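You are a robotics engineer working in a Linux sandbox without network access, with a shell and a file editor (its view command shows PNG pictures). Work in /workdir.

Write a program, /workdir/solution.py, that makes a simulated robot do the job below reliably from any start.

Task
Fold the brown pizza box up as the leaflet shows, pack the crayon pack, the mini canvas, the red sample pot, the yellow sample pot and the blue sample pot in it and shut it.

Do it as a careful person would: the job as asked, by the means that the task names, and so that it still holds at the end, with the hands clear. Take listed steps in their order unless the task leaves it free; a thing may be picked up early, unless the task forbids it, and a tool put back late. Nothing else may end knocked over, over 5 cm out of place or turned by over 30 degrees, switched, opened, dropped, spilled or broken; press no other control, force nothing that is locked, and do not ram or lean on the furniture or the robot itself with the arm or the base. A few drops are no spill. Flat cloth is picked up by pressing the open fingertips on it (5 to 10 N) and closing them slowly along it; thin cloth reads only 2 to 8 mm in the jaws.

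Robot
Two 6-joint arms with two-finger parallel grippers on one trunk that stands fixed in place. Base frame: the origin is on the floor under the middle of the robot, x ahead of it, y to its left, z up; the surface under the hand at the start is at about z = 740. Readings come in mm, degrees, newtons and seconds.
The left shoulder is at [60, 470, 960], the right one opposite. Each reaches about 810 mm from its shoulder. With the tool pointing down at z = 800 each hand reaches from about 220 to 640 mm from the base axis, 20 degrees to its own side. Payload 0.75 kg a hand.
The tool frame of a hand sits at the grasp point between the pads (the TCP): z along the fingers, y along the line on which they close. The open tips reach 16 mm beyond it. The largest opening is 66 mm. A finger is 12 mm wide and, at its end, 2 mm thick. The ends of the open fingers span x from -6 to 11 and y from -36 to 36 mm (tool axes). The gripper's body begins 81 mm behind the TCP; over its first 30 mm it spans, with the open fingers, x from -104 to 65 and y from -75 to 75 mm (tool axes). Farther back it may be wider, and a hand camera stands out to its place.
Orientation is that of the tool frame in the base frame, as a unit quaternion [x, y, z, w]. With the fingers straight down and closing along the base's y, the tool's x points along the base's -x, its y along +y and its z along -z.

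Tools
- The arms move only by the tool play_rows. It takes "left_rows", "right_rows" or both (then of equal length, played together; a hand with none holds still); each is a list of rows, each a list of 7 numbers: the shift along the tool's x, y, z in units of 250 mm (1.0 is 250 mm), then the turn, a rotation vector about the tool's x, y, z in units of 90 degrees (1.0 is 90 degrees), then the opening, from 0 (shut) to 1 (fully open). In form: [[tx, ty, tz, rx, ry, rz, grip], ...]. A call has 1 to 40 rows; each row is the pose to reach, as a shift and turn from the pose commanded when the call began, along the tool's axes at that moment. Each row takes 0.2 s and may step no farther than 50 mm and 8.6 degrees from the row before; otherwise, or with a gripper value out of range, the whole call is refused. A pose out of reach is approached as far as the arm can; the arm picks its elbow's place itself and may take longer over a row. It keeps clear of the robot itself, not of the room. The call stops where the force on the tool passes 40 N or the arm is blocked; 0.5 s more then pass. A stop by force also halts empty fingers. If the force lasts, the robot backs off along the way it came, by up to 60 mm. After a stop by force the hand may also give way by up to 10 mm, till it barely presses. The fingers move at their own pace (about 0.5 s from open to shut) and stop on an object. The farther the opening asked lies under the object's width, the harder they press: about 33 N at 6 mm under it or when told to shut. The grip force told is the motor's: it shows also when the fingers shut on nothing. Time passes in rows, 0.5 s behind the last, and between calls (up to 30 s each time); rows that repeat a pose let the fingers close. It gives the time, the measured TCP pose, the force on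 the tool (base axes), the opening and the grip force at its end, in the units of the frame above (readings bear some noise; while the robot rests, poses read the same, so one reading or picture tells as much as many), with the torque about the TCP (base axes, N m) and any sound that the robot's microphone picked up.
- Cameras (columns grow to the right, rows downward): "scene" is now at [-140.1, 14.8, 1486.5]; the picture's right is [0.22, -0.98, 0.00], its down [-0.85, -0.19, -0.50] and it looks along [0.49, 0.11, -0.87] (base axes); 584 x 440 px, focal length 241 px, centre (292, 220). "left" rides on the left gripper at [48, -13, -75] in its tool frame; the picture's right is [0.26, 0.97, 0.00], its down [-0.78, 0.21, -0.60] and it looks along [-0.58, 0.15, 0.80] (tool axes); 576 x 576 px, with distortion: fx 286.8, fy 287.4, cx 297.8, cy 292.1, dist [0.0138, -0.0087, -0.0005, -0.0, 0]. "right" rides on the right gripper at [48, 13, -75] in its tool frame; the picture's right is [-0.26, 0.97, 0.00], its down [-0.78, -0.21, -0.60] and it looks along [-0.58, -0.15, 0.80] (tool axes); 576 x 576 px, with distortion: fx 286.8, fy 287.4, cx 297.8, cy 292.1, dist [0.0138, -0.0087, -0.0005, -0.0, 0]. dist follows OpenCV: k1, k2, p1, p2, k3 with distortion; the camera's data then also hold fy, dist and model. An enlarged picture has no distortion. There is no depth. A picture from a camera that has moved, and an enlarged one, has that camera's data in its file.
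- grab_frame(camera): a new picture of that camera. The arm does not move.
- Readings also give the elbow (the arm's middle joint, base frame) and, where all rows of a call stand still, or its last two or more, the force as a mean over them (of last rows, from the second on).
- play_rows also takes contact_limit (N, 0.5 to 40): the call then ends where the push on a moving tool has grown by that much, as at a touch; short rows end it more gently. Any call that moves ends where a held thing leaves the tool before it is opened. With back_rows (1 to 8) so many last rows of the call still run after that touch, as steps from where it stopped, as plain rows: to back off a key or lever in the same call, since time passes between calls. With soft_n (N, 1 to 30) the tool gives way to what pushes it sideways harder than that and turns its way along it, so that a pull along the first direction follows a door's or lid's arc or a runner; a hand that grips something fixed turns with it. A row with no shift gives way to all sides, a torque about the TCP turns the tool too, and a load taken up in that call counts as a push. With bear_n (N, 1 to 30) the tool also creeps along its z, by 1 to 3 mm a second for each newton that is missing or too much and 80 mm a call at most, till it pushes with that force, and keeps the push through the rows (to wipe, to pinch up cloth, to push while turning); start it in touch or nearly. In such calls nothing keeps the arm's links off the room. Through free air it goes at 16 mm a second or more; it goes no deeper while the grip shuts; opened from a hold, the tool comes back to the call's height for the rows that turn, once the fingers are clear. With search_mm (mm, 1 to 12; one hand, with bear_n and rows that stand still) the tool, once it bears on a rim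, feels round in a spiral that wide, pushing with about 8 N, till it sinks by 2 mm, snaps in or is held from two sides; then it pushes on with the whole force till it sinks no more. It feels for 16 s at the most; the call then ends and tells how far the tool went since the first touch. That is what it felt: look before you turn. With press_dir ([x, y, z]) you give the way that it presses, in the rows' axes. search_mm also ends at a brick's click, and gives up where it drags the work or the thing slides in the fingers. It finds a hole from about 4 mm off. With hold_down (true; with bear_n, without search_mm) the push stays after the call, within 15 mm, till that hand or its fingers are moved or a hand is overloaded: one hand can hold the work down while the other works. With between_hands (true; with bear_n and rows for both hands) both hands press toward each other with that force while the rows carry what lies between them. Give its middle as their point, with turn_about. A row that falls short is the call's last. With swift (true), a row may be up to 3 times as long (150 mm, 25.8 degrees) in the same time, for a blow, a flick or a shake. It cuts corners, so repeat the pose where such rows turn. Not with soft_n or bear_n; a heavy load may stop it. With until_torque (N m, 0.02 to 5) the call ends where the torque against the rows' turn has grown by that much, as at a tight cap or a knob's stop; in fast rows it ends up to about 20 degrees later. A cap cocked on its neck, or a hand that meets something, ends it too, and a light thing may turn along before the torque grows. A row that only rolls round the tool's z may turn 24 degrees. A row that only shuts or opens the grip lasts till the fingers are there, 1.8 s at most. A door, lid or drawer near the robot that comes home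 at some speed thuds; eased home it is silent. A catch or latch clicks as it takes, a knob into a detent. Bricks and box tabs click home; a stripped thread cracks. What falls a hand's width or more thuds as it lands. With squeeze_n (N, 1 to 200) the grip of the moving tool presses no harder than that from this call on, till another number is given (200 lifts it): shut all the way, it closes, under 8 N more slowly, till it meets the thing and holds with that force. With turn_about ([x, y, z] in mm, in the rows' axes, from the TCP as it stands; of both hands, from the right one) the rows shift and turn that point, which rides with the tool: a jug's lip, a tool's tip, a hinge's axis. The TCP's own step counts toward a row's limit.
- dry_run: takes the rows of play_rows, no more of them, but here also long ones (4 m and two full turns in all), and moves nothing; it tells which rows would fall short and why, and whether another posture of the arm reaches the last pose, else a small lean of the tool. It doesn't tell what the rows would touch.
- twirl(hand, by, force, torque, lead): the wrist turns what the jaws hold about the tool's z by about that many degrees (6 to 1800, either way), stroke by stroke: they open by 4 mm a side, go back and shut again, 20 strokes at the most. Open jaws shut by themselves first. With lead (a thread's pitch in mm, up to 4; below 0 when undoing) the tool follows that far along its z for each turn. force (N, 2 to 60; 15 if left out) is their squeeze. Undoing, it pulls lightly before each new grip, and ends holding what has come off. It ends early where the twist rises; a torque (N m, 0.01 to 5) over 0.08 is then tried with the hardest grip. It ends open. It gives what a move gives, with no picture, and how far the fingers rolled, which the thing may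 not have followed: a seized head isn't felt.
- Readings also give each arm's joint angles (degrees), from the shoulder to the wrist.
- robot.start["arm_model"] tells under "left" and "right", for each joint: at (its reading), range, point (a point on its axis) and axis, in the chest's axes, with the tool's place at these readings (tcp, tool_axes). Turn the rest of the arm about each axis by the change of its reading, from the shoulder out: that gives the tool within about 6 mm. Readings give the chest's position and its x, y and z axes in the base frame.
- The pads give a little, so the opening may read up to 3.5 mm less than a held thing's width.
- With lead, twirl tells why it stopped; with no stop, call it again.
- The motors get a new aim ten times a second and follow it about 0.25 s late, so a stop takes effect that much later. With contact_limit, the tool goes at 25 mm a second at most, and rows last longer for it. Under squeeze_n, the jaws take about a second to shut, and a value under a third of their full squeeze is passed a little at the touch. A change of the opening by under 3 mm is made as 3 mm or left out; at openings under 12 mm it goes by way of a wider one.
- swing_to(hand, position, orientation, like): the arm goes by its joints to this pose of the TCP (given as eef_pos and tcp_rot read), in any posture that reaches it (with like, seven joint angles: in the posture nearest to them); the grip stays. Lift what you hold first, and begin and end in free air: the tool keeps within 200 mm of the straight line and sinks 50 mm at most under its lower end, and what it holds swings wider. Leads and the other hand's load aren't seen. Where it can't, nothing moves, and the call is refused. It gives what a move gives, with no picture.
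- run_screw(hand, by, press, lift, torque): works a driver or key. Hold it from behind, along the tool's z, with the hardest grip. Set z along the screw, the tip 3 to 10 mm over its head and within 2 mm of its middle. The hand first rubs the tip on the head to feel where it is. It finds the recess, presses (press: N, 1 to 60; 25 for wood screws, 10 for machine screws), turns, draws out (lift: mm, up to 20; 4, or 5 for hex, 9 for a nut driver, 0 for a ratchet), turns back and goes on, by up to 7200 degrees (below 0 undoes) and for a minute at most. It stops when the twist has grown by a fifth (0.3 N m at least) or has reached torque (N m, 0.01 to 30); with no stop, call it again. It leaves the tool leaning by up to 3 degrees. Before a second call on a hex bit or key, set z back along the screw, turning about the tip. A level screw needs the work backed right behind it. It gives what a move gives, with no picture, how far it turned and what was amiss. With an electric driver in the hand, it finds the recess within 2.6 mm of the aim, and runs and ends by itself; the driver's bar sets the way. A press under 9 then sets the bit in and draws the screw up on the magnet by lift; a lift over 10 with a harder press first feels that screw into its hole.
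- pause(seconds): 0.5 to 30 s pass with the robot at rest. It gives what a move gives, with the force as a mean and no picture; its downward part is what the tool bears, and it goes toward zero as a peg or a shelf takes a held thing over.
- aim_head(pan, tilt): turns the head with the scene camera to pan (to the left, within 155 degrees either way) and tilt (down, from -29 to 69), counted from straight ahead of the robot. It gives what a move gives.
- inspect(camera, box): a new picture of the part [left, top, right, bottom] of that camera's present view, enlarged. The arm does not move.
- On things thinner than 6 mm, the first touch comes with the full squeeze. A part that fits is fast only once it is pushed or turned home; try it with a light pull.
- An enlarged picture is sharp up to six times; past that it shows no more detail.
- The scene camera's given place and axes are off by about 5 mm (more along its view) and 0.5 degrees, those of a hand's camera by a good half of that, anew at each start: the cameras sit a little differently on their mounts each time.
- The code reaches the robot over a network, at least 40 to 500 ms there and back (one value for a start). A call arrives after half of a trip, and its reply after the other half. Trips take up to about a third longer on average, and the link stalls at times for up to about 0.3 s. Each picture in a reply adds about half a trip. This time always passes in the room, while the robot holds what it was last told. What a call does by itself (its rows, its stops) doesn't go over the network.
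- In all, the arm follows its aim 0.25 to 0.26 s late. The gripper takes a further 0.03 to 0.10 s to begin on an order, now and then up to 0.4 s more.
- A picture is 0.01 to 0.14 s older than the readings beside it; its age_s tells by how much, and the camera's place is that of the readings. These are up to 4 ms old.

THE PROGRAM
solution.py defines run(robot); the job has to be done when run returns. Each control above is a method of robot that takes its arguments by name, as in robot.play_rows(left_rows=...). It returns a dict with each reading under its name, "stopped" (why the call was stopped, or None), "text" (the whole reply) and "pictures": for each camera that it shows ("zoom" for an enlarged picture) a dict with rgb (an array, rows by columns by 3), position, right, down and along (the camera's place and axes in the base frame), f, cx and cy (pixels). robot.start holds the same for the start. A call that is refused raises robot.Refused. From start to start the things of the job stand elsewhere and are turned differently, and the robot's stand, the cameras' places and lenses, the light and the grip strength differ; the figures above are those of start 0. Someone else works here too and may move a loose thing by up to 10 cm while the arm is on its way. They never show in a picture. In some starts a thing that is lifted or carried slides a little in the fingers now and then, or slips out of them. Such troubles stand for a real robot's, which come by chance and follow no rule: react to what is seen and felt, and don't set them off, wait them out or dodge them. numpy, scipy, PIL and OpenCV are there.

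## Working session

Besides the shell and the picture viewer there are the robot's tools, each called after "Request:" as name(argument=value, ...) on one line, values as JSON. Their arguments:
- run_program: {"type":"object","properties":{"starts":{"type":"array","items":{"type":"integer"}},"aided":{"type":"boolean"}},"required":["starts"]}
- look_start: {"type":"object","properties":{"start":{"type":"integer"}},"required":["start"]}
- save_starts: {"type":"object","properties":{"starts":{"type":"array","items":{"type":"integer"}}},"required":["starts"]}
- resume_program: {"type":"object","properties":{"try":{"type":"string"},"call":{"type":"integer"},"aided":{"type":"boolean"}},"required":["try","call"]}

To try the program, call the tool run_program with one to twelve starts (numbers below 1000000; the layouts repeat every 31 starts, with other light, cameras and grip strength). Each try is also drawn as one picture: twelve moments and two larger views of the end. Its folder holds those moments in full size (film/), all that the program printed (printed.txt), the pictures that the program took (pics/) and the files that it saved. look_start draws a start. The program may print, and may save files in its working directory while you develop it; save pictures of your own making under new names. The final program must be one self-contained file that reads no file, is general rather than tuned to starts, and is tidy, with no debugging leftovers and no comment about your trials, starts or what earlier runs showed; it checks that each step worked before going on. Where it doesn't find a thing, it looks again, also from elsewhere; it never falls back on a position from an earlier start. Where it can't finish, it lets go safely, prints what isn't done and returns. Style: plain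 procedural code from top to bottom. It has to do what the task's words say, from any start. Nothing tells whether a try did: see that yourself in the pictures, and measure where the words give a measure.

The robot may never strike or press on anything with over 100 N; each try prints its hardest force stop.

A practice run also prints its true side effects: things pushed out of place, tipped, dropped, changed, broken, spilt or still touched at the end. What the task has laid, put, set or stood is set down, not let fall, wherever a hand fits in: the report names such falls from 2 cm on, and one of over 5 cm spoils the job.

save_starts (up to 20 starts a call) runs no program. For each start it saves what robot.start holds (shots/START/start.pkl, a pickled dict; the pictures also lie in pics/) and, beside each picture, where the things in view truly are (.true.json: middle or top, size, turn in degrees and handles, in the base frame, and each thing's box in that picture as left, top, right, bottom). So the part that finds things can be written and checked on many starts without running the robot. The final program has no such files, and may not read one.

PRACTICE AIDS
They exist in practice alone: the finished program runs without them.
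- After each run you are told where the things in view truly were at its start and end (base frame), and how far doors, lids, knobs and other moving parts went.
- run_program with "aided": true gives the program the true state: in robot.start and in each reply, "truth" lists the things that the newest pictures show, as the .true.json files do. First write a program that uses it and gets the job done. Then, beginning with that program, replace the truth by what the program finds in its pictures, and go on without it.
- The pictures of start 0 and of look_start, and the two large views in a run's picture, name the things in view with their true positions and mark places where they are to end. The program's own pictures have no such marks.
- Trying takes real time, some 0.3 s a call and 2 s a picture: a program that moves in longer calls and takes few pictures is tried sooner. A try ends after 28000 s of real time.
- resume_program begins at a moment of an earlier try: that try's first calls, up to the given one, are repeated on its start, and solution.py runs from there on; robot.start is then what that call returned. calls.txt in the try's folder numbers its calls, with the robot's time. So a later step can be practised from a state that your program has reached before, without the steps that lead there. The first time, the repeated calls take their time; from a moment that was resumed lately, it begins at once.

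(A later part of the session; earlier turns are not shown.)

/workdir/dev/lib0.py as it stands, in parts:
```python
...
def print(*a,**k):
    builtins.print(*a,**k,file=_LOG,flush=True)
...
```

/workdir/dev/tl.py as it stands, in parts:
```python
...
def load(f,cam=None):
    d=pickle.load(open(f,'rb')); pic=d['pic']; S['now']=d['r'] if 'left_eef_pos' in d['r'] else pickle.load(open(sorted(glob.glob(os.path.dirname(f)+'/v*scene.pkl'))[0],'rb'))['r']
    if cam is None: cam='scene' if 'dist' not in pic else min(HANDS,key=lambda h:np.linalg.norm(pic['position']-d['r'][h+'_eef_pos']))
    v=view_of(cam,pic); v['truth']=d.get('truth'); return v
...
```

View /workdir/pics/leaf2.png

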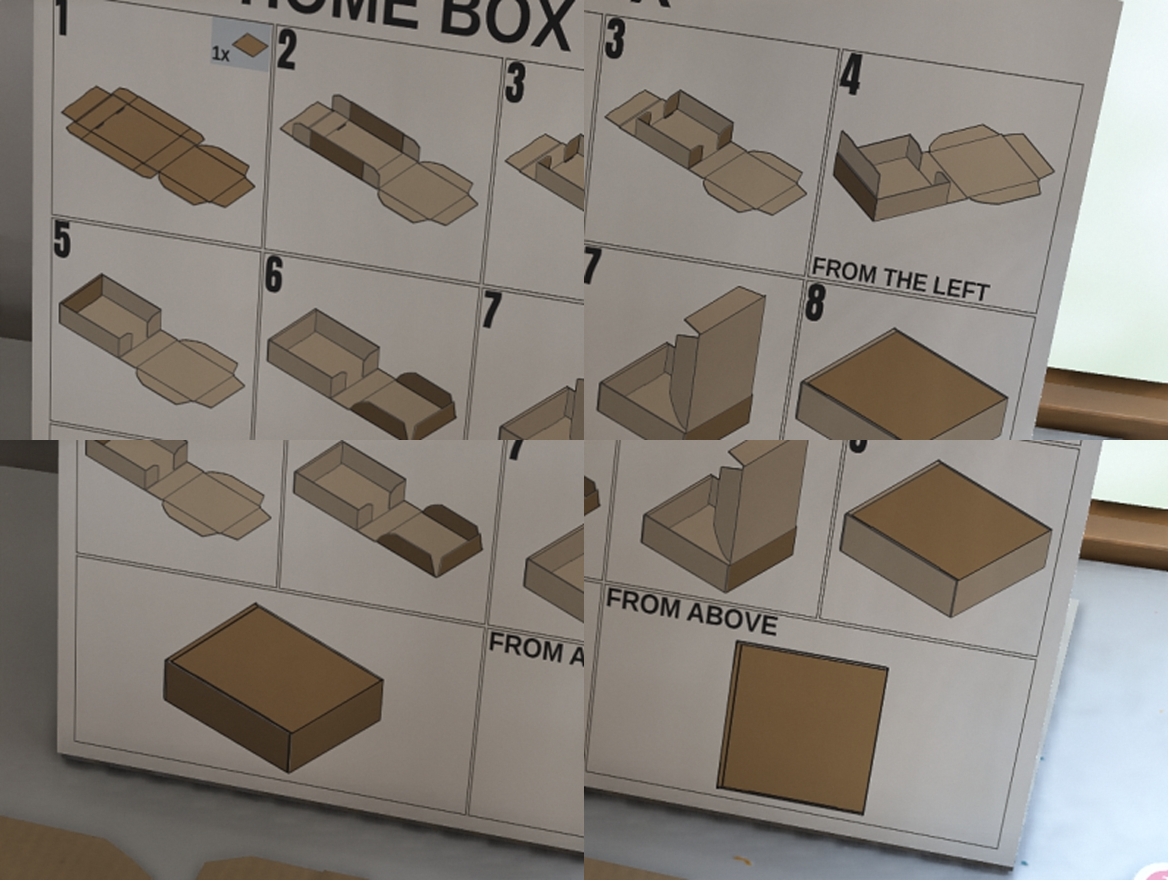

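```bash
cd /workdir; cat dev/v7.py dev/v12.py dev/v13.py; python3 - <<'E'
import json,glob,numpy as np
for s in range(31):
    d=json.load(open(f'/workdir/shots/{s}/pics/000_scene.true.json'))
    d=d if isinstance(d,list) else d['things']
    T={t['name']:t for t in d}
    b=T.get('brown pizza box')
    print(s, b and (b['centre'][:2],b['yaw']), [ (T[n]['centre'][0],T[n]['centre'][1],T[n]['yaw']) if n in T and 'pot' not in n else T[n]['centre'][:2] if n in T else None for n in ('crayon pack','mini canvas','red sample pot','yellow sample pot','blue sample pot')])
E
```

```text
exec(open('dev/tl.py').read()); exec(open('dev/d_cal.py').read())
for s in range(31):
    fresh(); d=pickle.load(open(f'shots/{s}/start.pkl','rb')); S['now']=d; v=view_of('scene',d['pictures']['scene']); t=time.time()
    b=search_card(v,dict(x=400.,y=100.,yaw=0.),range(-180,180,4)); t=time.time()-t
    S['box']=dict(zip(POSE,poses[s])); t1=time.time(); n=[len(viewpoints(h)) for h in HANDS]; t1=time.time()-t1; out=[]
    for h in HANDS:
        w=view_of(h,d['pictures'][h]); m=match_from_hand(w); out.append((w['expected'],m and len(m[0])))
    print(s,np.array([b[k] for k in POSE])-poses[s],round(t,2),n,round(t1,2),out)
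exec(open('dev/tl.py').read()); ims=[]
f=sorted(glob.glob(f'runs/070_start1/v*zoom.pkl'))[-2]; S.update(pickle.load(open(f,'rb'))['S']); v=load(f)
print(on_level(v,np.array([[231,63],[381,49.]]),1005),on_level(v,np.array([[251,166],[392,146.]]),740))
f=sorted(glob.glob(f'runs/070_start26/v*zoom.pkl'))[-2]; S.update(pickle.load(open(f,'rb'))['S']); v=load(f)
print(on_level(v,np.array([[188,39],[394,31.]]),1005),on_level(v,np.array([[231,183],[402,172.]]),740))
N={'crayon pack':17,'mini canvas':16,'red sample pot':19,'yellow sample pot':19,'blue sample pot':19}
rows=[]
for s in(1,16,26,28):
    f=sorted(glob.glob(f'runs/070_start{s}/v*zoom.pkl'))[-3]; d=pickle.load(open(f,'rb')); S.update(d['S']); v=load(f); row=[]
    for n,z in N.items():
        t=d['all'][n]; g=np.arange(-60,60,.6); P=np.stack(np.meshgrid(g,g,[0],indexing='ij'),-1)[:,:,0]@rz(t['yaw']).T+[*t['centre'][:2],740+z]
        row.append(sample(v['rgb'],project(v,P)))
    im=np.hstack(row); L=np.log(im+8); a=L[...,0]-L[...,1]; b=L[...,2]-L[...,1]
    rows+=[im,np.dstack([128+200*a,128-100*(a+b),128+200*b])]
Image.fromarray(np.clip(np.vstack(rows),0,255).astype(np.uint8)).save('pics/a.png')
exec(open('dev/tl.py').read()); ims=[]
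for s in(1,16,26,28):
    F=sorted(glob.glob(f'runs/070_start{s}/v*zoom.pkl')); d=pickle.load(open(F[-3],'rb')); S.update(d['S']); v=load(F[-3]); w=load(F[-2]); found={}
    for n in THINGS:
        t=time.time(); p=spot(v,n,(470,-140),270,0,list(found.items())); T=d['all'][n]
        if p is not None: found[n]=p
        print(s,n,round(S['score'],2),p if p is None else np.r_[p[:2]-T['centre'][:2],wrap(p[2]-T['yaw'])*(not is_round(n))],round(time.time()-t,2))
    t=time.time(); L=find_leaflet(w); print(s,'leaflet',L,S['score'],time.time()-t,'table',find_table(w))
    if L is not None:
        g=np.stack(np.meshgrid(np.arange(90,-90,-.5),np.arange(230,-230,-.5),[0],indexing='ij'),-1)[:,:,0]@rz(L[2]).T+[L[0]+24,L[1],785]; im=sample(w['rgb'],project(w,g)).astype(np.uint8); im[::40]=255; im[:,20::40]=255; ims.append(im)
sheet(ims,2,800)
for s in range(31):
    fresh(); d=pickle.load(open(f'shots/{s}/start.pkl','rb')); S['now']=d; v=view_of('right',d['pictures']['right']); v['hidden']=paint(v,hand_shapes(*pose('right'),66)[3:],True); found={}; out=[]
    T={t['name']:t for t in json.load(open(f'shots/{s}/pics/000_right.true.json'))['things']}
    for n in THINGS:
        p=spot(v,n,(470,-140),270,0,list(found.items()))
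        if p is not None: found[n]=p
        vis=n in T and not sample(v['hidden'],np.array([[[(T[n]['box'][0]+T[n]['box'][2])/2,(T[n]['box'][1]+T[n]['box'][3])/2]]]),1)[0,0]
        out.append(f"{S['score']:.2f}"+('v' if vis else '-')+('' if p is None else '(%d)'%(np.linalg.norm(p[:2]-T[n]['centre'][:2]) if n in T else 999)))
    print(s,*out)
0 ([403.0, 205.0], -4.0) [(420.0, -183.0, -54.0), (263.0, -33.0, -91.0), [569.0, -54.0], [350.0, -59.0], [321.0, -125.0]]
1 ([380.0, 59.0], -8.0) [(418.0, -220.0, -6.0), (317.0, -277.0, -21.0), [566.0, -125.0], [537.0, -236.0], [608.0, -263.0]]
2 ([379.0, 78.0], -13.0) [(407.0, -164.0, -117.0), (263.0, -169.0, 108.0), [589.0, -58.0], [535.0, -143.0], [664.0, -118.0]]
3 ([381.0, 171.0], 9.0) [(404.0, -132.0, -93.0), (262.0, -110.0, 91.0), [404.0, -192.0], [517.0, -152.0], [529.0, -8.0]]
4 ([376.0, 114.0], -10.0) [(544.0, -188.0, -71.0), (254.0, -206.0, 119.0), [398.0, -209.0], [680.0, -183.0], [554.0, -91.0]]
5 ([304.0, 65.0], 5.0) [(632.0, -126.0, -135.0), (334.0, -164.0, 35.0), [471.0, -211.0], [509.0, -146.0], [569.0, -238.0]]
6 ([326.0, 185.0], 16.0) [(372.0, -111.0, -163.0), (264.0, -134.0, -96.0), [470.0, -132.0], [479.0, -55.0], [604.0, -63.0]]
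7 ([375.0, 156.0], -6.0) [(362.0, -166.0, -77.0), (265.0, -83.0, -94.0), [491.0, -172.0], [544.0, -90.0], [632.0, -77.0]]
8 ([457.0, 23.0], 2.0) [(439.0, -214.0, -81.0), (305.0, -258.0, -26.0), [602.0, -188.0], [395.0, -309.0], [328.0, -157.0]]
9 ([481.0, 172.0], 4.0) [(304.0, -52.0, 90.0), (454.0, -162.0, 81.0), [601.0, -128.0], [326.0, -130.0], [541.0, -113.0]]
10 ([375.0, 28.0], 10.0) [(380.0, -281.0, 127.0), (257.0, -254.0, 27.0), [595.0, -252.0], [503.0, -207.0], [487.0, -301.0]]
11 ([300.0, 1.0], -10.0) [(667.0, -168.0, 68.0), (333.0, -280.0, -79.0), [315.0, -168.0], [517.0, -102.0], [465.0, -207.0]]
12 ([358.0, 145.0], -6.0) [(374.0, -122.0, -33.0), (273.0, -142.0, -172.0), [516.0, -117.0], [545.0, -58.0], [635.0, -87.0]]
13 ([319.0, 113.0], -11.0) [(452.0, -137.0, -114.0), (228.0, -153.0, -170.0), [359.0, -177.0], [553.0, -248.0], [545.0, -173.0]]
14 ([400.0, 37.0], 28.0) [(456.0, -271.0, -80.0), (311.0, -304.0, -123.0), [675.0, -299.0], [592.0, -170.0], [393.0, -346.0]]
15 ([365.0, 155.0], 22.0) [(576.0, -143.0, 129.0), (443.0, -193.0, 126.0), [389.0, -282.0], [623.0, -243.0], [326.0, -141.0]]
16 ([284.0, 23.0], -3.0) [(385.0, -260.0, 129.0), (271.0, -312.0, 114.0), [657.0, -239.0], [476.0, -219.0], [556.0, -282.0]]
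17 ([401.0, 60.0], 17.0) [(524.0, -239.0, 91.0), (290.0, -157.0, -53.0), [421.0, -241.0], [324.0, -281.0], [623.0, -156.0]]
18 ([380.0, 133.0], 14.0) [(483.0, -195.0, 176.0), (302.0, -130.0, -23.0), [480.0, -105.0], [666.0, -214.0], [578.0, -215.0]]
19 ([321.0, 91.0], -13.0) [(429.0, -205.0, 36.0), (284.0, -198.0, -8.0), [507.0, -67.0], [570.0, -182.0], [658.0, -230.0]]
20 ([379.0, 99.0], 3.0) [(495.0, -158.0, -48.0), (267.0, -225.0, 13.0), [440.0, -249.0], [625.0, -149.0], [363.0, -271.0]]
21 ([325.0, 166.0], 11.0) [(363.0, -188.0, -96.0), (321.0, -265.0, 81.0), [607.0, -229.0], [429.0, -93.0], [542.0, -282.0]]
22 ([452.0, 217.0], 6.0) [(419.0, -119.0, -104.0), (299.0, -10.0, 132.0), [677.0, -129.0], [452.0, -37.0], [580.0, -63.0]]
23 ([364.0, 104.0], 12.0) [(409.0, -161.0, -143.0), (256.0, -200.0, -39.0), [263.0, -102.0], [370.0, -251.0], [559.0, -223.0]]
24 ([284.0, 141.0], 2.0) [(439.0, -125.0, -84.0), (318.0, -190.0, -83.0), [614.0, -146.0], [547.0, -120.0], [464.0, -227.0]]
25 ([461.0, 178.0], -11.0) [(504.0, -158.0, 171.0), (364.0, -174.0, -1.0), [661.0, -232.0], [567.0, -44.0], [629.0, -145.0]]
26 ([348.0, 162.0], 38.0) [(413.0, -126.0, 84.0), (274.0, -97.0, -5.0), [530.0, -178.0], [598.0, -131.0], [302.0, -182.0]]
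27 ([459.0, 16.0], -6.0) [(445.0, -230.0, -94.0), (327.0, -268.0, 136.0), [621.0, -233.0], [544.0, -238.0], [303.0, -187.0]]
28 ([434.0, 345.0], 17.0) [(485.0, 62.0, -17.0), (357.0, 37.0, -98.0), [308.0, 128.0], [637.0, 148.0], [445.0, -34.0]]
29 ([360.0, 97.0], 10.0) [(325.0, -194.0, -25.0), (221.0, -218.0, 12.0), [438.0, -147.0], [532.0, -188.0], [503.0, -130.0]]
30 ([384.0, 145.0], 29.0) [(385.0, -145.0, 25.0), (258.0, -161.0, -46.0), [496.0, -133.0], [571.0, -135.0], [687.0, -158.0]]
```

```bash
cd /workdir; for f in e8 e9 e12 e13 e14 e15 e16; do echo "#### $f"; cut -c1-260 dev/$f.py; done; cat runs/*/log.txt 2>/dev/null | grep -E "STOP|>>" | sed 's/^#[0-9]* [0-9]*s//; s/[0-9.-]\+/N/g' | sort | uniq -c | sort -rn | head -20 | cut -c1-260
```

```text
#### e8
def run(robot):
    start_motion(robot); hook('',robot.start); known(); look(); L=[]; rng=np.random.default_rng(0)
    def rec(h):
        L.append(dict(h=h,qc=inverse(h,*S['command'][h]),q=read_joints(h),F=S['now'][h+'_ft_force'],M=S['now'][h+'_moment'])); pickle.dump(L,open('L.pkl','wb'))
    for h,c,R in(('left',B(0,40),frame(-UP,Bd(1,0))),('left',B(-40,150),frame(Bd(-.5,0,-1),Bd(1,0))),('right',B(0,-70),frame(Bd(0,.5,-1),Bd(1,0))),('right',B(0,-170),frame(Bd(-.3,0,-1),Bd(0,1)))):
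        jump(h,*tip(c+40*UP,R,0,0)[:2]); move(h,tip(c+10*UP,R,0,0)); rec(h)
        for d in(5,12,20,28):
            move(h,tip(c-d*UP,R,0,0),step=5); rec(h); st(h,d)
        for k in range(14):
            move(h,tip(c-rng.uniform(14,28)*UP+vec(*rng.uniform(-9,9,2),0),R,0,0),step=5); rec(h)
        move(h,tip(c+80*UP,R,0,0)); look(); jump(h,vec(300,-400*SIDE[h],1000),DOWN)
#### e9
def lift(h,H,n,L,s,lean,N,skew,follow,step=4,down=2,top=30):
    ax=np.cross(UP,n); R0=turn(ax*-lean)@frame(-UP*cos(skew)+Bd(0,-1)*sin(skew),s*n)
    def at(x,z,f=None,a=0): return tip(H+x*n+z*UP,turn(ax*a*follow)@R0,-s,66,f)
    def arc(a,r,f=None): return at(-r*cos(a),r*sin(a),f,a)
    jump(h,*at(-L-8,30)); move(h,at(-L-8,10),at(-L-8,-1,-down*UP),step=6)
    move(h,at(-L,-1,-down*UP+n),at(-L,-1,-down*UP+N*n),step=3); st(h,'edge')
    out=[]
    for a in(8,16,top):
        move(h,arc(a,L,N*(cos(a)*n-sin(a)*UP)+1.5*UP),step=step,rest=False); out.append(S['truth'][NAME]['now'])
    st(h,'top')
    move(h,at(-L-12,top*.8,None,top),at(-L-12,50)); out.append(S['truth'][NAME]['now'])
    log('LIFT',NAME,'lean',lean,'N',N,'skew',skew,'follow',follow,'down',down,out)
    if out[-1]>1:
        R=frame(-UP*cos(skew)+Bd(0,-1)*sin(skew),s*n); c=H-30*n
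        move(h,tip(c+40*UP,R),tip(c,R),tip(c,R,push=-20*UP),tip(c+30*UP,R),step=8)
    look()
def run(robot):
    global NAME
    start_motion(robot); hook('',robot.start); known(); look()
    h='left'
    jump(h,vec(400,250,900),DOWN)
    pin('right',B(0,-75),force=20); look()
    NAME='box left side'
    for lean,N,skew,follow in((4,11,10,0),(4,11,10,.5),(4,11,0,0),(4,7,0,.5),(4,14,10,0)):
        lift(h,B(-91,30),Bd(1,0),51.3,-1,lean,N,skew,follow)
    NAME='box right side'
    for lean,N,skew,follow in((4,11,20,0),(4,11,20,.5),(12,11,25,0)):
        lift(h,B(91,30),Bd(-1,0),51.3,1,lean,N,skew,follow)
#### e12
WATCH=('front wall','top','inner','front ear',' side')
def run(robot):
    start_motion(robot); hook('',robot.start); known(); resync(left=18); look()
    h='right'; c=B(0,-94.6+3.5,53.5)
    R=frame(-UP,Bd(1,0)*-1)
    if joint_room(inverse(h,c+30*UP,R))<10: R=frame(-UP,Bd(1,0))
    jump(h,*tip(c+60*UP,R)); move(h,tip(c+30*UP,R),tip(c+2*UP,R),step=8)
    for f in(5,10,15,20,25,30):
        move(h,tip(c,R,push=-f*UP)); ang(f); st(h); log([l for l in S['now']['text'].split('\n') if not l.startswith(('left_','right_','time','chest','head'))][:4], [k for k in S['now'] if not k.startswith(('left_','right_'))] if f==5 else '')
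    move(h,tip(c+40*UP,R)); look(); unpin('left'); look()
#### e13
WATCH=('lid','back wall','back ear')
def run(robot):
    start_motion(robot); hook('',robot.start); known(); resync(right=22); look(); fine()
    h='left'
    fold(h,B(-87.5,215),Bd(1,0),44,-1,Bd(0,-1),0,125,name='left lid wing'); fine()
    H=B(0,328.8); n=Bd(0,-1); s=-1; R0=frame(-UP,s*n); r=32
    def at(x,z,f=None): return tip(H+x*n+z*UP,R0,-s,66,f)
    jump(h,*at(-35,80)); move(h,at(-35,30),at(0,30),at(20,24),at(30,12,-3*UP),at(33,4,-6*UP),step=7); call('pause',seconds=3); ang('flat'); st(h)
    move(h,at(20,28),at(-25,32),at(-28,80),step=10); look(); zoom(B(0,200),450)
#### e14
WATCH=('lid','back wall')
def trial(h,v,n,L,s,name,lean,skew,N,down,gap,N2,top=8):
    fine(); H=B(-87.5,v)
    ax=np.cross(UP,n); R=turn(ax*-lean)@frame(-UP*cos(skew)+Bd(0,-1)*sin(skew),s*n)
    def at(x,z,f=None): return tip(H+x*n+z*UP,R,-s,66,f)
    def where():
        e=tip_now(h,-s)-H; return np.r_[e@n+L,e[2]]
    move(h,at(-L-gap,12),at(-L-gap,4),at(-L-gap,-1,-3*UP),step=10); seq=[where()]
    for k in range(5):
        S['aim'][h]=joints(h); p,Q=pose(h); lean_for(h,n)
        move(h,(p,Q,66,N*n-down*UP),step=3); seq.append(where())
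        if seq[-1][0]-seq[-2][0]<.6 and seq[-1][1]<seq[0][1]+.5: break
    S['aim'][h]=joints(h); p,Q=pose(h); lean_for(h,n)
    def arc(a,f): return (p+L*(1-cos(a))*n+L*sin(a)*UP,Q,66,f)
    move(h,arc(0,N2*n-2*UP),*[arc(a,N2*(cos(a)*n-sin(a)*UP)+1.5*UP) for a in(2,top)],step=4); a=A(name)
    log('LIFT',lean,skew,N,down,gap,N2,'|',a,'|',*seq,'->',where())
    move(h,at(-L-10,13),step=15,rest=False)
def run(robot):
    start_motion(robot); hook('',robot.start); known(); resync(right=22); look()
    h='left'; rng=np.random.default_rng(2); c=lambda *a:a[rng.integers(len(a))]
    jump(h,*tip(B(-140,250,80),frame(-UP,-Bd(1,0)),1,66))
    for k in range(24):
        N,down=c((9,4),(12,6),(12,3))
        trial(h,rng.uniform(210,230),Bd(1,0),44,-1,'left lid wing',c(4,6),c(0,12),N,down,c(2,4),c(9,13))
        if k%8==7: look()
#### e15
WATCH=('lid','back wall','back ear')
def run(robot):
    start_motion(robot); hook('',robot.start); known(); resync(right=22); look(); fine()
    unpin('right'); look(); fine(); h='right'; R=frame(-UP,Bd(0,1))
    jump(h,*tip(B(0,-92.2,110),R,0,40)); move(h,tip(B(0,-92.2,70),R,0,40),tip(B(0,-92.2,26),R,0,40)); move(h,tip(B(0,-92.2,26),R,0,0),squeeze_n=200); move(h,tip(B(0,-92.2,26),R,0,0,-10*UP)); st(h); look()
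    h='left'; H=B(0,94.6); n=Bd(0,-1); ax=np.cross(UP,n); m=Bd(1,0)
    R0=turn(ax*-28)@turn(np.cross(UP,m)*-15)@frame(-UP,-m)
    def held(a,g,up=0): 
        Q=turn(ax*a); return tip(H+Q@(-170*n-93*m+15*UP-up*R0[:,2]),Q@R0,0,g)
    jump(h,*held(0,50,80)); move(h,held(0,50,50),held(0,50)); move(h,held(0,0)); ang('grip'); st(h)
    move(h,*[held(a,0) for a in(10,20,30,40,50,58)]); call('pause',seconds=2); ang('up'); st(h)
    move(h,held(58,50)); ang('let go'); move(h,held(58,50,50)); look(); zoom(B(0,150,50),500)
    R0=frame(-UP,-m)
    def at(x,z,t): return tip(H+x*n+z*UP,turn(ax*-t)@R0)
    jump(h,*at(-290,160,48)); move(h,at(-280,25,48),at(-205,25,48)); ang('under')
    for a in (20,35,50,70,86):
        move(h,at(-205*cos(a)-5*sin(a),205*sin(a)-5*cos(a),48)); ang(a)
    def lid(a,t,f=None): return at(150*sin(a)-5*cos(a),53+150*cos(a)+5*sin(a),t)[:3]+(f,)
    for a in (15,):
        move(h,lid(a,45)); ang(a)
    p,R=aim('right'); move('right',(p,R,40)); move('right',(p+60*UP,R,40),(p+60*UP-60*Bd(0,1),R,0)); pin('right',B(0,-101),force=3,tilt=35,toward=Bd(0,1))
    for a in (30,45,60,70,75,80,85,90):
        move(h,lid(a,np.interp(a,[30,80],[45,25]))); ang(a); st(h)
        if a in(60,75): zoom(B(0,0,50),400)
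    move(h,lid(90,25,-8*UP)); ang('press'); st(h)
    move(h,at(150,120,25)); unpin('right'); look(); call('pause',seconds=20); look(); zoom(B(0,0,50),400)
#### e16
WATCH=('lid','back wall','back ear')
def crease(h,H,n,s,z=12,hold=2):
    R0=frame(-UP,s*n)
    def at(x,z,f=None): return tip(H+x*n+z*UP,R0,-s,66,f)
    jump(h,*at(-35,80)); move(h,at(-35,30),at(0,30),at(20,24),at(30,16,-3*UP),at(33,z,-3*UP),step=7); call('pause',seconds=hold); ang('flat'); st(h)
    move(h,at(20,28),at(-25,32),at(-28,80),step=10); look()
def run(robot):
    start_motion(robot); hook('',robot.start); known(); resync(right=22); look(); fine()
    crease('left',B(-87.5,265),Bd(1,0),-1); crease('left',B(87.5,265),Bd(-1,0),1)
    unpin('right'); look(); fine(); h='right'; R=frame(-UP,Bd(0,1))
    jump(h,*tip(B(0,-92.2,110),R,0,40)); move(h,tip(B(0,-92.2,70),R,0,40),tip(B(0,-92.2,26),R,0,40)); move(h,tip(B(0,-92.2,26),R,0,0),squeeze_n=200); move(h,tip(B(0,-92.2,26),R,0,0,-10*UP)); st(h); look()
    h='left'; H=B(0,94.6); n=Bd(0,-1); ax=np.cross(UP,n); m=Bd(1,0)
    R0=turn(ax*-28)@frame(-UP,-m)
    def held(a,g,up=0): 
        Q=turn(ax*a); return tip(H+Q@(-170*n-87.5*m+15*UP-up*R0[:,2]),Q@R0,0,g)
    jump(h,*held(0,50,80)); move(h,held(0,50,50),held(0,50)); move(h,held(0,0)); ang('grip'); st(h)
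    move(h,*[held(a,0) for a in(10,20,30,40,50,60,70)]); call('pause',seconds=2); ang('up'); st(h)
    move(h,*[held(a,0) for a in(60,50,40,32)]); ang('down')
    move(h,held(32,50)); ang('let go'); move(h,held(32,50,50)); look(); zoom(B(0,150,50),500)
     14   STOP stopped in row N (left hand): the force on the tool passed its limit at N N (the readings are from after the stop); the commanded pose is now the mea
      9   >> left hand out of reach, approached as far as the arm can: row N (row N: the arm would meet the robot's body; short by N mm and N degrees)
      5   STOP stopped in row N (right hand): the held thing left the tool; the commanded pose is now the measured one
      5   STOP stopped in row N (right hand): the force on the tool passed its limit at N N (the readings are from after the stop); the commanded pose is now the m
      2   STOP stopped in row N (left hand): the held thing left the tool; the commanded pose is now the measured one
      1   STOP stopped in row N (right hand): the force on the tool passed its limit at N N (the readings are from after the stop); the commanded pose is now the me
      1   STOP stopped in row N (left hand): the force on the tool passed its limit at N N (the readings are from after the stop); the commanded pose is now the me
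      1   STOP stopped in row N (left hand): the force on the tool changed by as much as was asked; the commanded pose now lies on the row's line, as far along as th
      1   >> right hand out of reach, approached as far as the arm can: row N (row N: joint N at its end (N is at the shoulder); short by N mm and N degrees)
      1   >> heard: thud, thud
      1   >> heard: click, click
```

```bash
cd /workdir; for f in e7 e10 e11; do echo "#### $f"; cut -c1-300 dev/$f.py; done; ls runs/045_start1 runs/040_start1| head -30; grep -h -B1 -A1 "out of reach" runs/*/log.txt | cut -c1-250 | head -12; grep -h "commanded pose" runs/*/log.txt | tail -1; grep -l "sidelift" runs/*/solution.py 2>/dev/null | tail -12
```

```text
#### e7
def run(robot):
    start_motion(robot); hook('',robot.start); known(); look()
    h='left'
    jump(h,vec(400,150,900),DOWN)
    jump('right',aim('right')[0]+60*UP,aim('right')[1])
    pin('right',B(0,-75),force=20); look()
    ear(h,1,1,-1); ear(h,-1,1,1)
    unpin('right'); jump('right',vec(380,-150,900),DOWN)
    pin('left',B(0,60),force=15,tilt=20,toward=Bd(0,-1)); look()
    ear('right',1,-1,1); ear('right',-1,-1,-1)
    zoom(B(0,0,20),400)
#### e10
def run(robot):
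    start_motion(robot); hook('',robot.start); known(); look()
    jump('left',aim('left')[0]+60*UP,aim('left')[1])
    h='right'; s=1
    pin('left',B(0,50),force=18,tilt=25,toward=Bd(0,-1)); look(); H=B(0,-94.6); n=Bd(0,1)
    ax=np.cross(UP,n)
    def inn(x,z,g,t,f=None): return tip(H+x*n+z*UP,turn(ax*-t)@frame(-UP,s*n),s,g,f)
    jump(h,*inn(-95,125,0,20)); move(h,inn(-95,125,0,20),inn(-95,55,0,20),inn(-55,62,0,20),inn(-30,74,0,20))
    for w in((0,84,0,20),(16,82,0,20),(26,72,0,20),(24,62,0,20),(16,53,0,20),(6,46,0,20),(22,50,40,20),(36,42,58,20),(28,24,40,10),(17,16,24,5),(11,14,14,0),(5,14,3,0)):
        move(h,inn(*w),step=6); ang(w); st(h)
    zoom(H,300)
    move(h,inn(15,18,25,0)); move(h,inn(15,80,25,0)); look(); zoom(B(0,0),400)
#### e11
WATCH=('front wall','top','inner','front ear',' side')
def run(robot):
    start_motion(robot); hook('',robot.start); known(); resync(left=18); look()
    h='right'; s=1
    H=B(0,-94.6); n=Bd(0,1)
    ax=np.cross(UP,n)
    def inn(x,z,g,t,f=None): return tip(H+x*n+z*UP,turn(ax*-t)@frame(-UP,s*n),s,g,None if f is None else f[0]*n+f[1]*UP)
    def rel():
        p,R=pose(h); g=opening(h); a=p+R@vec(3,s*g/2,16)-H; b=p+R@vec(3,-s*g/2,16)-H; f=S['push'][h]
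        log('     in',np.r_[a@n,a[2]],'out',np.r_[b@n,b[2]],'ff',np.r_[f@n,f[2]],S['now'][h+'_grasp_force'],'Lz',S['now']['left_ft_force'][2])
    rel()
    for w in((44,40,54,25,(0,-3)),(40,25,47,15,(0,-3)),(32,14,37,6,(0,-3)),(25,7,29,0,(0,-3)),(16,7,18,0,(0,-1)),(9,8,10,0,(0,0)),(5.5,8,3,0,(0,0)),(5.5,7,6,0,(0,-15))):
        move(h,inn(*w),step=6); ang(w[:2]); rel()
    zoom(H,300)
    move(h,inn(15,14,25,0)); move(h,inn(15,80,25,0)); st(h); look(); zoom(B(0,0),400)
runs/040_start1:
calls.txt
film
film.png
log.txt
pics
printed.txt
solution.py

runs/045_start1:
calls.txt
film
film.png
log.txt
pics
printed.txt
solution.py
#39 LOOK box ([346.0, 116.0, 741.0], -11.0, 0) {'right back ear': 0.6}
  >> left hand out of reach, approached as far as the arm can: row 1 (row 1: the arm would meet the robot's body; short by 9.0 mm and 1.0 degrees)
#42 down l p [235.9 156.6 794.8] err [ 0.7  1.7 50.9] dR [0.8 1.9 0.1] F [ 1.7 -3.2 -1.1] g 66.0 0.0
--
#46 RETRY box ([346.0, 116.0, 741.0], -11.0, 0) {}
  >> left hand out of reach, approached as far as the arm can: row 1 (row 1: the arm would meet the robot's body; short by 8.0 mm and 1.0 degrees)
#48 down l p [237.9 152.3 802.1] err [ 2.7 -2.5 58.3] dR [-0.5  1.7  0. ] F [ 0.2 -0.5  1.7] g 66.0 0.1
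--
#52 RETRY box ([346.0, 116.0, 741.0], -11.0, 0) {}
  >> left hand out of reach, approached as far as the arm can: row 1 (row 1: the arm would meet the robot's body; short by 7.0 mm and 1.0 degrees)
#54 down l p [238.1 153.8 800.6] err [ 2.9 -1.1 56.7] dR [0.1 1.7 0.3] F [-0.7  1.8  1.3] g 66.0 0.0
roll -0.31073438282887283
  STOP stopped in row 10 (right hand): the force on the tool passed its limit at 41 N (the readings are from after the stop); the commanded pose is now the m
runs/058_start1/solution.py
runs/059_start1/solution.py
runs/060_start1/solution.py
runs/061_start1/solution.py
runs/062_start1/solution.py
runs/063_start1/solution.py
runs/064_start1/solution.py
runs/065_start1/solution.py
runs/066_start1/solution.py
runs/067_start1/solution.py
runs/068_start1/solution.py
runs/069_start1/solution.py
```

```bash
cd /workdir; for r in 041 042 043 044 045; do echo "### $r"; awk '/^def run/{f=1} f' runs/${r}_start1/solution.py | cut -c1-330; head -2 runs/${r}_start1/calls.txt | cut -c1-100; done; grep -v "^ " runs/045_start1/log.txt | cut -c1-220 | head -50
```

```text
### 041
def run(robot):
    start_motion(robot); hook('',robot.start); known(); look()
    jump('left',aim('left')[0]+60*UP,aim('left')[1])
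    h='right'; s=1
    pin('left',B(0,50),force=18,tilt=25,toward=Bd(0,-1)); look(); H=B(0,-94.6); n=Bd(0,1)
    ax=np.cross(UP,n)
    def inn(x,z,g,t,f=None): return tip(H+x*n+z*UP,turn(ax*-t)@frame(-UP,s*n),s,g,None if f is None else f[0]*n+f[1]*UP)
    def rel():
        p,R=pose(h); g=opening(h); a=p+R@vec(3,s*g/2,16)-H; b=p+R@vec(3,-s*g/2,16)-H; f=S['push'][h]
        log('     in',np.r_[a@n,a[2]],'out',np.r_[b@n,b[2]],'ff',np.r_[f@n,f[2]],S['now'][h+'_grasp_force'])
    jump(h,*inn(-95,125,32,40)); move(h,inn(-95,125,32,40),inn(-90,60,32,40),inn(-60,78,32,40),inn(-30,94,32,40))
    for w in((-5,99,32,40),(10,96,32,40),(18,88,32,40),(21,77,32,40),(21,66,32,40),(21,58,31,40),(21,52,29,38),(20,45,25,30),(15,37,18,18),(10,32,12,8),(6,27,7,0),(6,20,6,0)):
        steer(h,inn(*w)); ang(w[:2]); rel()
    zoom(H,300)
    move(h,inn(15,24,25,0)); move(h,inn(15,80,25,0)); look(); zoom(B(0,0),400)
1 1.5 s swing_to
2 3.2 s swing_to
### 042
def run(robot):
    start_motion(robot); hook('',robot.start); known(); look()
    h='right'; st('left'); st(h)
    for g in (5,2,0):
        r=call('play_rows',right_rows=[[0,0,0,0,0,0,g/66]]*4); ang(g); st(h); log(r['text'][:600] if g==5 else '')
    zoom(B(0,-90),300)
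    r=call('play_rows',right_rows=[[0,0,0,0,0,0,30/66]]*4); ang(g); st(h)
1 1.5 s swing_to
2 3.2 s swing_to
### 043
def run(robot):
    start_motion(robot); hook('',robot.start); known(); look()
    jump('left',aim('left')[0]+60*UP,aim('left')[1])
    h='right'; s=1
    pin('left',B(0,50),force=18,tilt=25,toward=Bd(0,-1)); look(); H=B(0,-94.6); n=Bd(0,1)
    ax=np.cross(UP,n)
    def inn(x,z,g,t,f=None): return tip(H+x*n+z*UP,turn(ax*-t)@frame(-UP,s*n),s,g,None if f is None else f[0]*n+f[1]*UP)
    def rel():
        p,R=pose(h); g=opening(h); a=p+R@vec(3,s*g/2,16)-H; b=p+R@vec(3,-s*g/2,16)-H; f=S['push'][h]
        log('     in',np.r_[a@n,a[2]],'out',np.r_[b@n,b[2]],'ff',np.r_[f@n,f[2]],S['now'][h+'_grasp_force'],'Lz',S['now']['left_ft_force'][2])
    jump(h,*inn(-95,125,40,40)); move(h,inn(-95,125,40,40),inn(-90,60,40,40),inn(-60,78,40,40),inn(-30,94,40,40))
    for w in((-5,99,40,40),(10,96,40,40,(2,-1)),(18,88,40,40,(2,-3)),(21,77,40,40,(1,-3)),(21,66,38,40,(0,-5)),(21,58,35,40,(0,-5)),(21,53,33,40,(0,-5)),(36,54,50,35,(0,-3)),(38,42,48,25,(0,-3)),(32,28,38,15,(0,-2)),(22,18,25,6,(0,-1)),(14,13,16,0,(0,-1)),(6,12,8,0,(0,0)),(5.5,12,3,0,(0,0)),(5.5,9,6,0,(0,-15))):
        move(h,inn(*w),step=6); ang(w[:2]); rel()
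    zoom(H,300)
    move(h,inn(15,14,25,0)); move(h,inn(15,80,25,0)); st(h); look(); zoom(B(0,0),400)
1 1.5 s swing_to
2 3.2 s swing_to
### 044
def run(robot):
    start_motion(robot); hook('',robot.start); known(); resync(left=18); look()
    h='right'; s=1
    H=B(0,-94.6); n=Bd(0,1)
    ax=np.cross(UP,n)
    def inn(x,z,g,t,f=None): return tip(H+x*n+z*UP,turn(ax*-t)@frame(-UP,s*n),s,g,None if f is None else f[0]*n+f[1]*UP)
    def rel():
        p,R=pose(h); g=opening(h); a=p+R@vec(3,s*g/2,16)-H; b=p+R@vec(3,-s*g/2,16)-H; f=S['push'][h]
        log('     in',np.r_[a@n,a[2]],'out',np.r_[b@n,b[2]],'ff',np.r_[f@n,f[2]],S['now'][h+'_grasp_force'],'Lz',S['now']['left_ft_force'][2])
    rel()
    for w in((44,40,54,25,(0,-3)),(40,25,47,15,(0,-3)),(32,14,37,6,(0,-3)),(25,7,29,0,(0,-3)),(16,7,18,0,(0,-1)),(9,8,10,0,(0,0)),(5.5,8,3,0,(0,0)),(5.5,7,6,0,(0,-15))):
        move(h,inn(*w),step=6); ang(w[:2]); rel()
    zoom(H,300)
    move(h,inn(15,14,25,0)); move(h,inn(15,80,25,0)); st(h); look(); zoom(B(0,0),400)
1 1.5 s swing_to
2 3.2 s swing_to
### 045
def run(robot):
    start_motion(robot); hook('',robot.start); known(); resync(left=18); look()
    h='right'; c=B(0,-94.6+3.5,53.5)
    R=frame(-UP,Bd(1,0)*-1)
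    if joint_room(inverse(h,c+30*UP,R))<10: R=frame(-UP,Bd(1,0))
    jump(h,*tip(c+60*UP,R)); move(h,tip(c+30*UP,R),tip(c+2*UP,R),step=8)
    for f in(5,10,15,20,25,30):
        move(h,tip(c,R,push=-f*UP)); ang(f); st(h); log([l for l in S['now']['text'].split('\n') if not l.startswith(('left_','right_','time','chest','head'))][:4], [k for k in S['now'] if not k.startswith(('left_','right_'))] if f==5 else '')
    move(h,tip(c+40*UP,R)); look(); unpin('left'); look()
1 1.5 s swing_to
2 3.2 s swing_to
#5 LOOK ([379.0, 95.0], -8.0, 0) {'wall top': 83.8, 'inner wall': 95.4, 'front wall': 89.5, 'right front ear': 89.6, 'right side': 89.0, 'left side': 89.8}
#8 5 ([379.0, 95.0], -8.0, 0) {'wall top': 88.7, 'inner wall': 90.5, 'front wall': 89.5, 'right front ear': 89.6, 'right side': 89.2, 'left side': 89.2}
#8  r p [366.7   6.3 810.3] err [-0.  -1.5  0.8] dR [-0.3  0.1  0.1] F [-1.6 -3.2  1.4] g 0.0 24.3
["right joints allow a turn about the tool's z of: [190.0, -150.0]", 'heard: click, click'] ['stopped', 'text', 'time_s', "right joints allow a turn about the tool's z of", 'chest position', 'chest axes', 'head pan, tilt
#9 10 ([379.0, 95.0], -8.0, 0) {'wall top': 88.7, 'inner wall': 90.5, 'front wall': 89.9, 'right front ear': 90.0, 'right side': 89.2, 'left side': 89.2}
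#9  r p [366.9   6.6 810.3] err [ 0.2 -1.2  0.8] dR [-0.3  0.1  0.1] F [-5.6 -7.9  6.5] g 0.0 23.7
["right joints allow a turn about the tool's z of: [190.0, -150.0]"] 
#10 15 ([379.0, 95.0], -8.0, 0) {'wall top': 88.8, 'inner wall': 90.4, 'front wall': 90.4, 'right front ear': 90.6, 'right side': 89.2, 'left side': 89.2}
#10  r p [367.1   6.9 810.4] err [ 0.3 -0.9  0.9] dR [-0.3  0.1  0.1] F [-4.6 -7.2 13.3] g 0.0 23.6
["right joints allow a turn about the tool's z of: [190.0, -150.0]"] 
#11 20 ([379.0, 95.0], -8.0, 0) {'wall top': 88.9, 'inner wall': 90.3, 'front wall': 90.5, 'right front ear': 90.7, 'right side': 89.2, 'left side': 89.2}
#11  r p [367.3   7.2 810.4] err [ 0.5 -0.6  0.9] dR [-0.3  0.1  0.1] F [-4.7 -6.9 18.5] g 0.0 24.2
["right joints allow a turn about the tool's z of: [190.0, -150.0]"] 
#12 25 ([379.0, 95.0], -8.0, 0) {'wall top': 89.8, 'inner wall': 89.4, 'front wall': 90.6, 'right front ear': 90.8, 'right side': 89.2, 'left side': 89.2}
#12  r p [367.6   7.1 810.9] err [ 0.9 -0.7  1.4] dR [-0.2 -0.1  0.1] F [ 2.4  2.3 30.2] g 0.0 24.2
["right joints allow a turn about the tool's z of: [190.0, -150.0]"] 
#13 30 ([379.0, 95.0], -8.0, 0) {'wall top': 90.2, 'inner wall': 89.0, 'front wall': 90.5, 'right front ear': 90.7, 'right side': 89.3, 'left side': 89.3}
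#13  r p [367.9   6.9 810.9] err [ 1.2 -0.9  1.4] dR [-0.2 -0.2  0. ] F [-0.8 -1.4 30.5] g 0.0 23.7
["right joints allow a turn about the tool's z of: [190.0, -150.0]"] 
#15 LOOK ([379.0, 95.0], -8.0, 0) {'wall top': 91.0, 'inner wall': 88.2, 'front wall': 89.5, 'right front ear': 89.6, 'right side': 89.3, 'left side': 89.3}
#17 LOOK ([379.0, 95.0], -8.0, 0) {'wall top': 91.0, 'inner wall': 88.2, 'front wall': 89.5, 'right front ear': 89.6, 'right side': 89.3, 'left side': 89.3}
```

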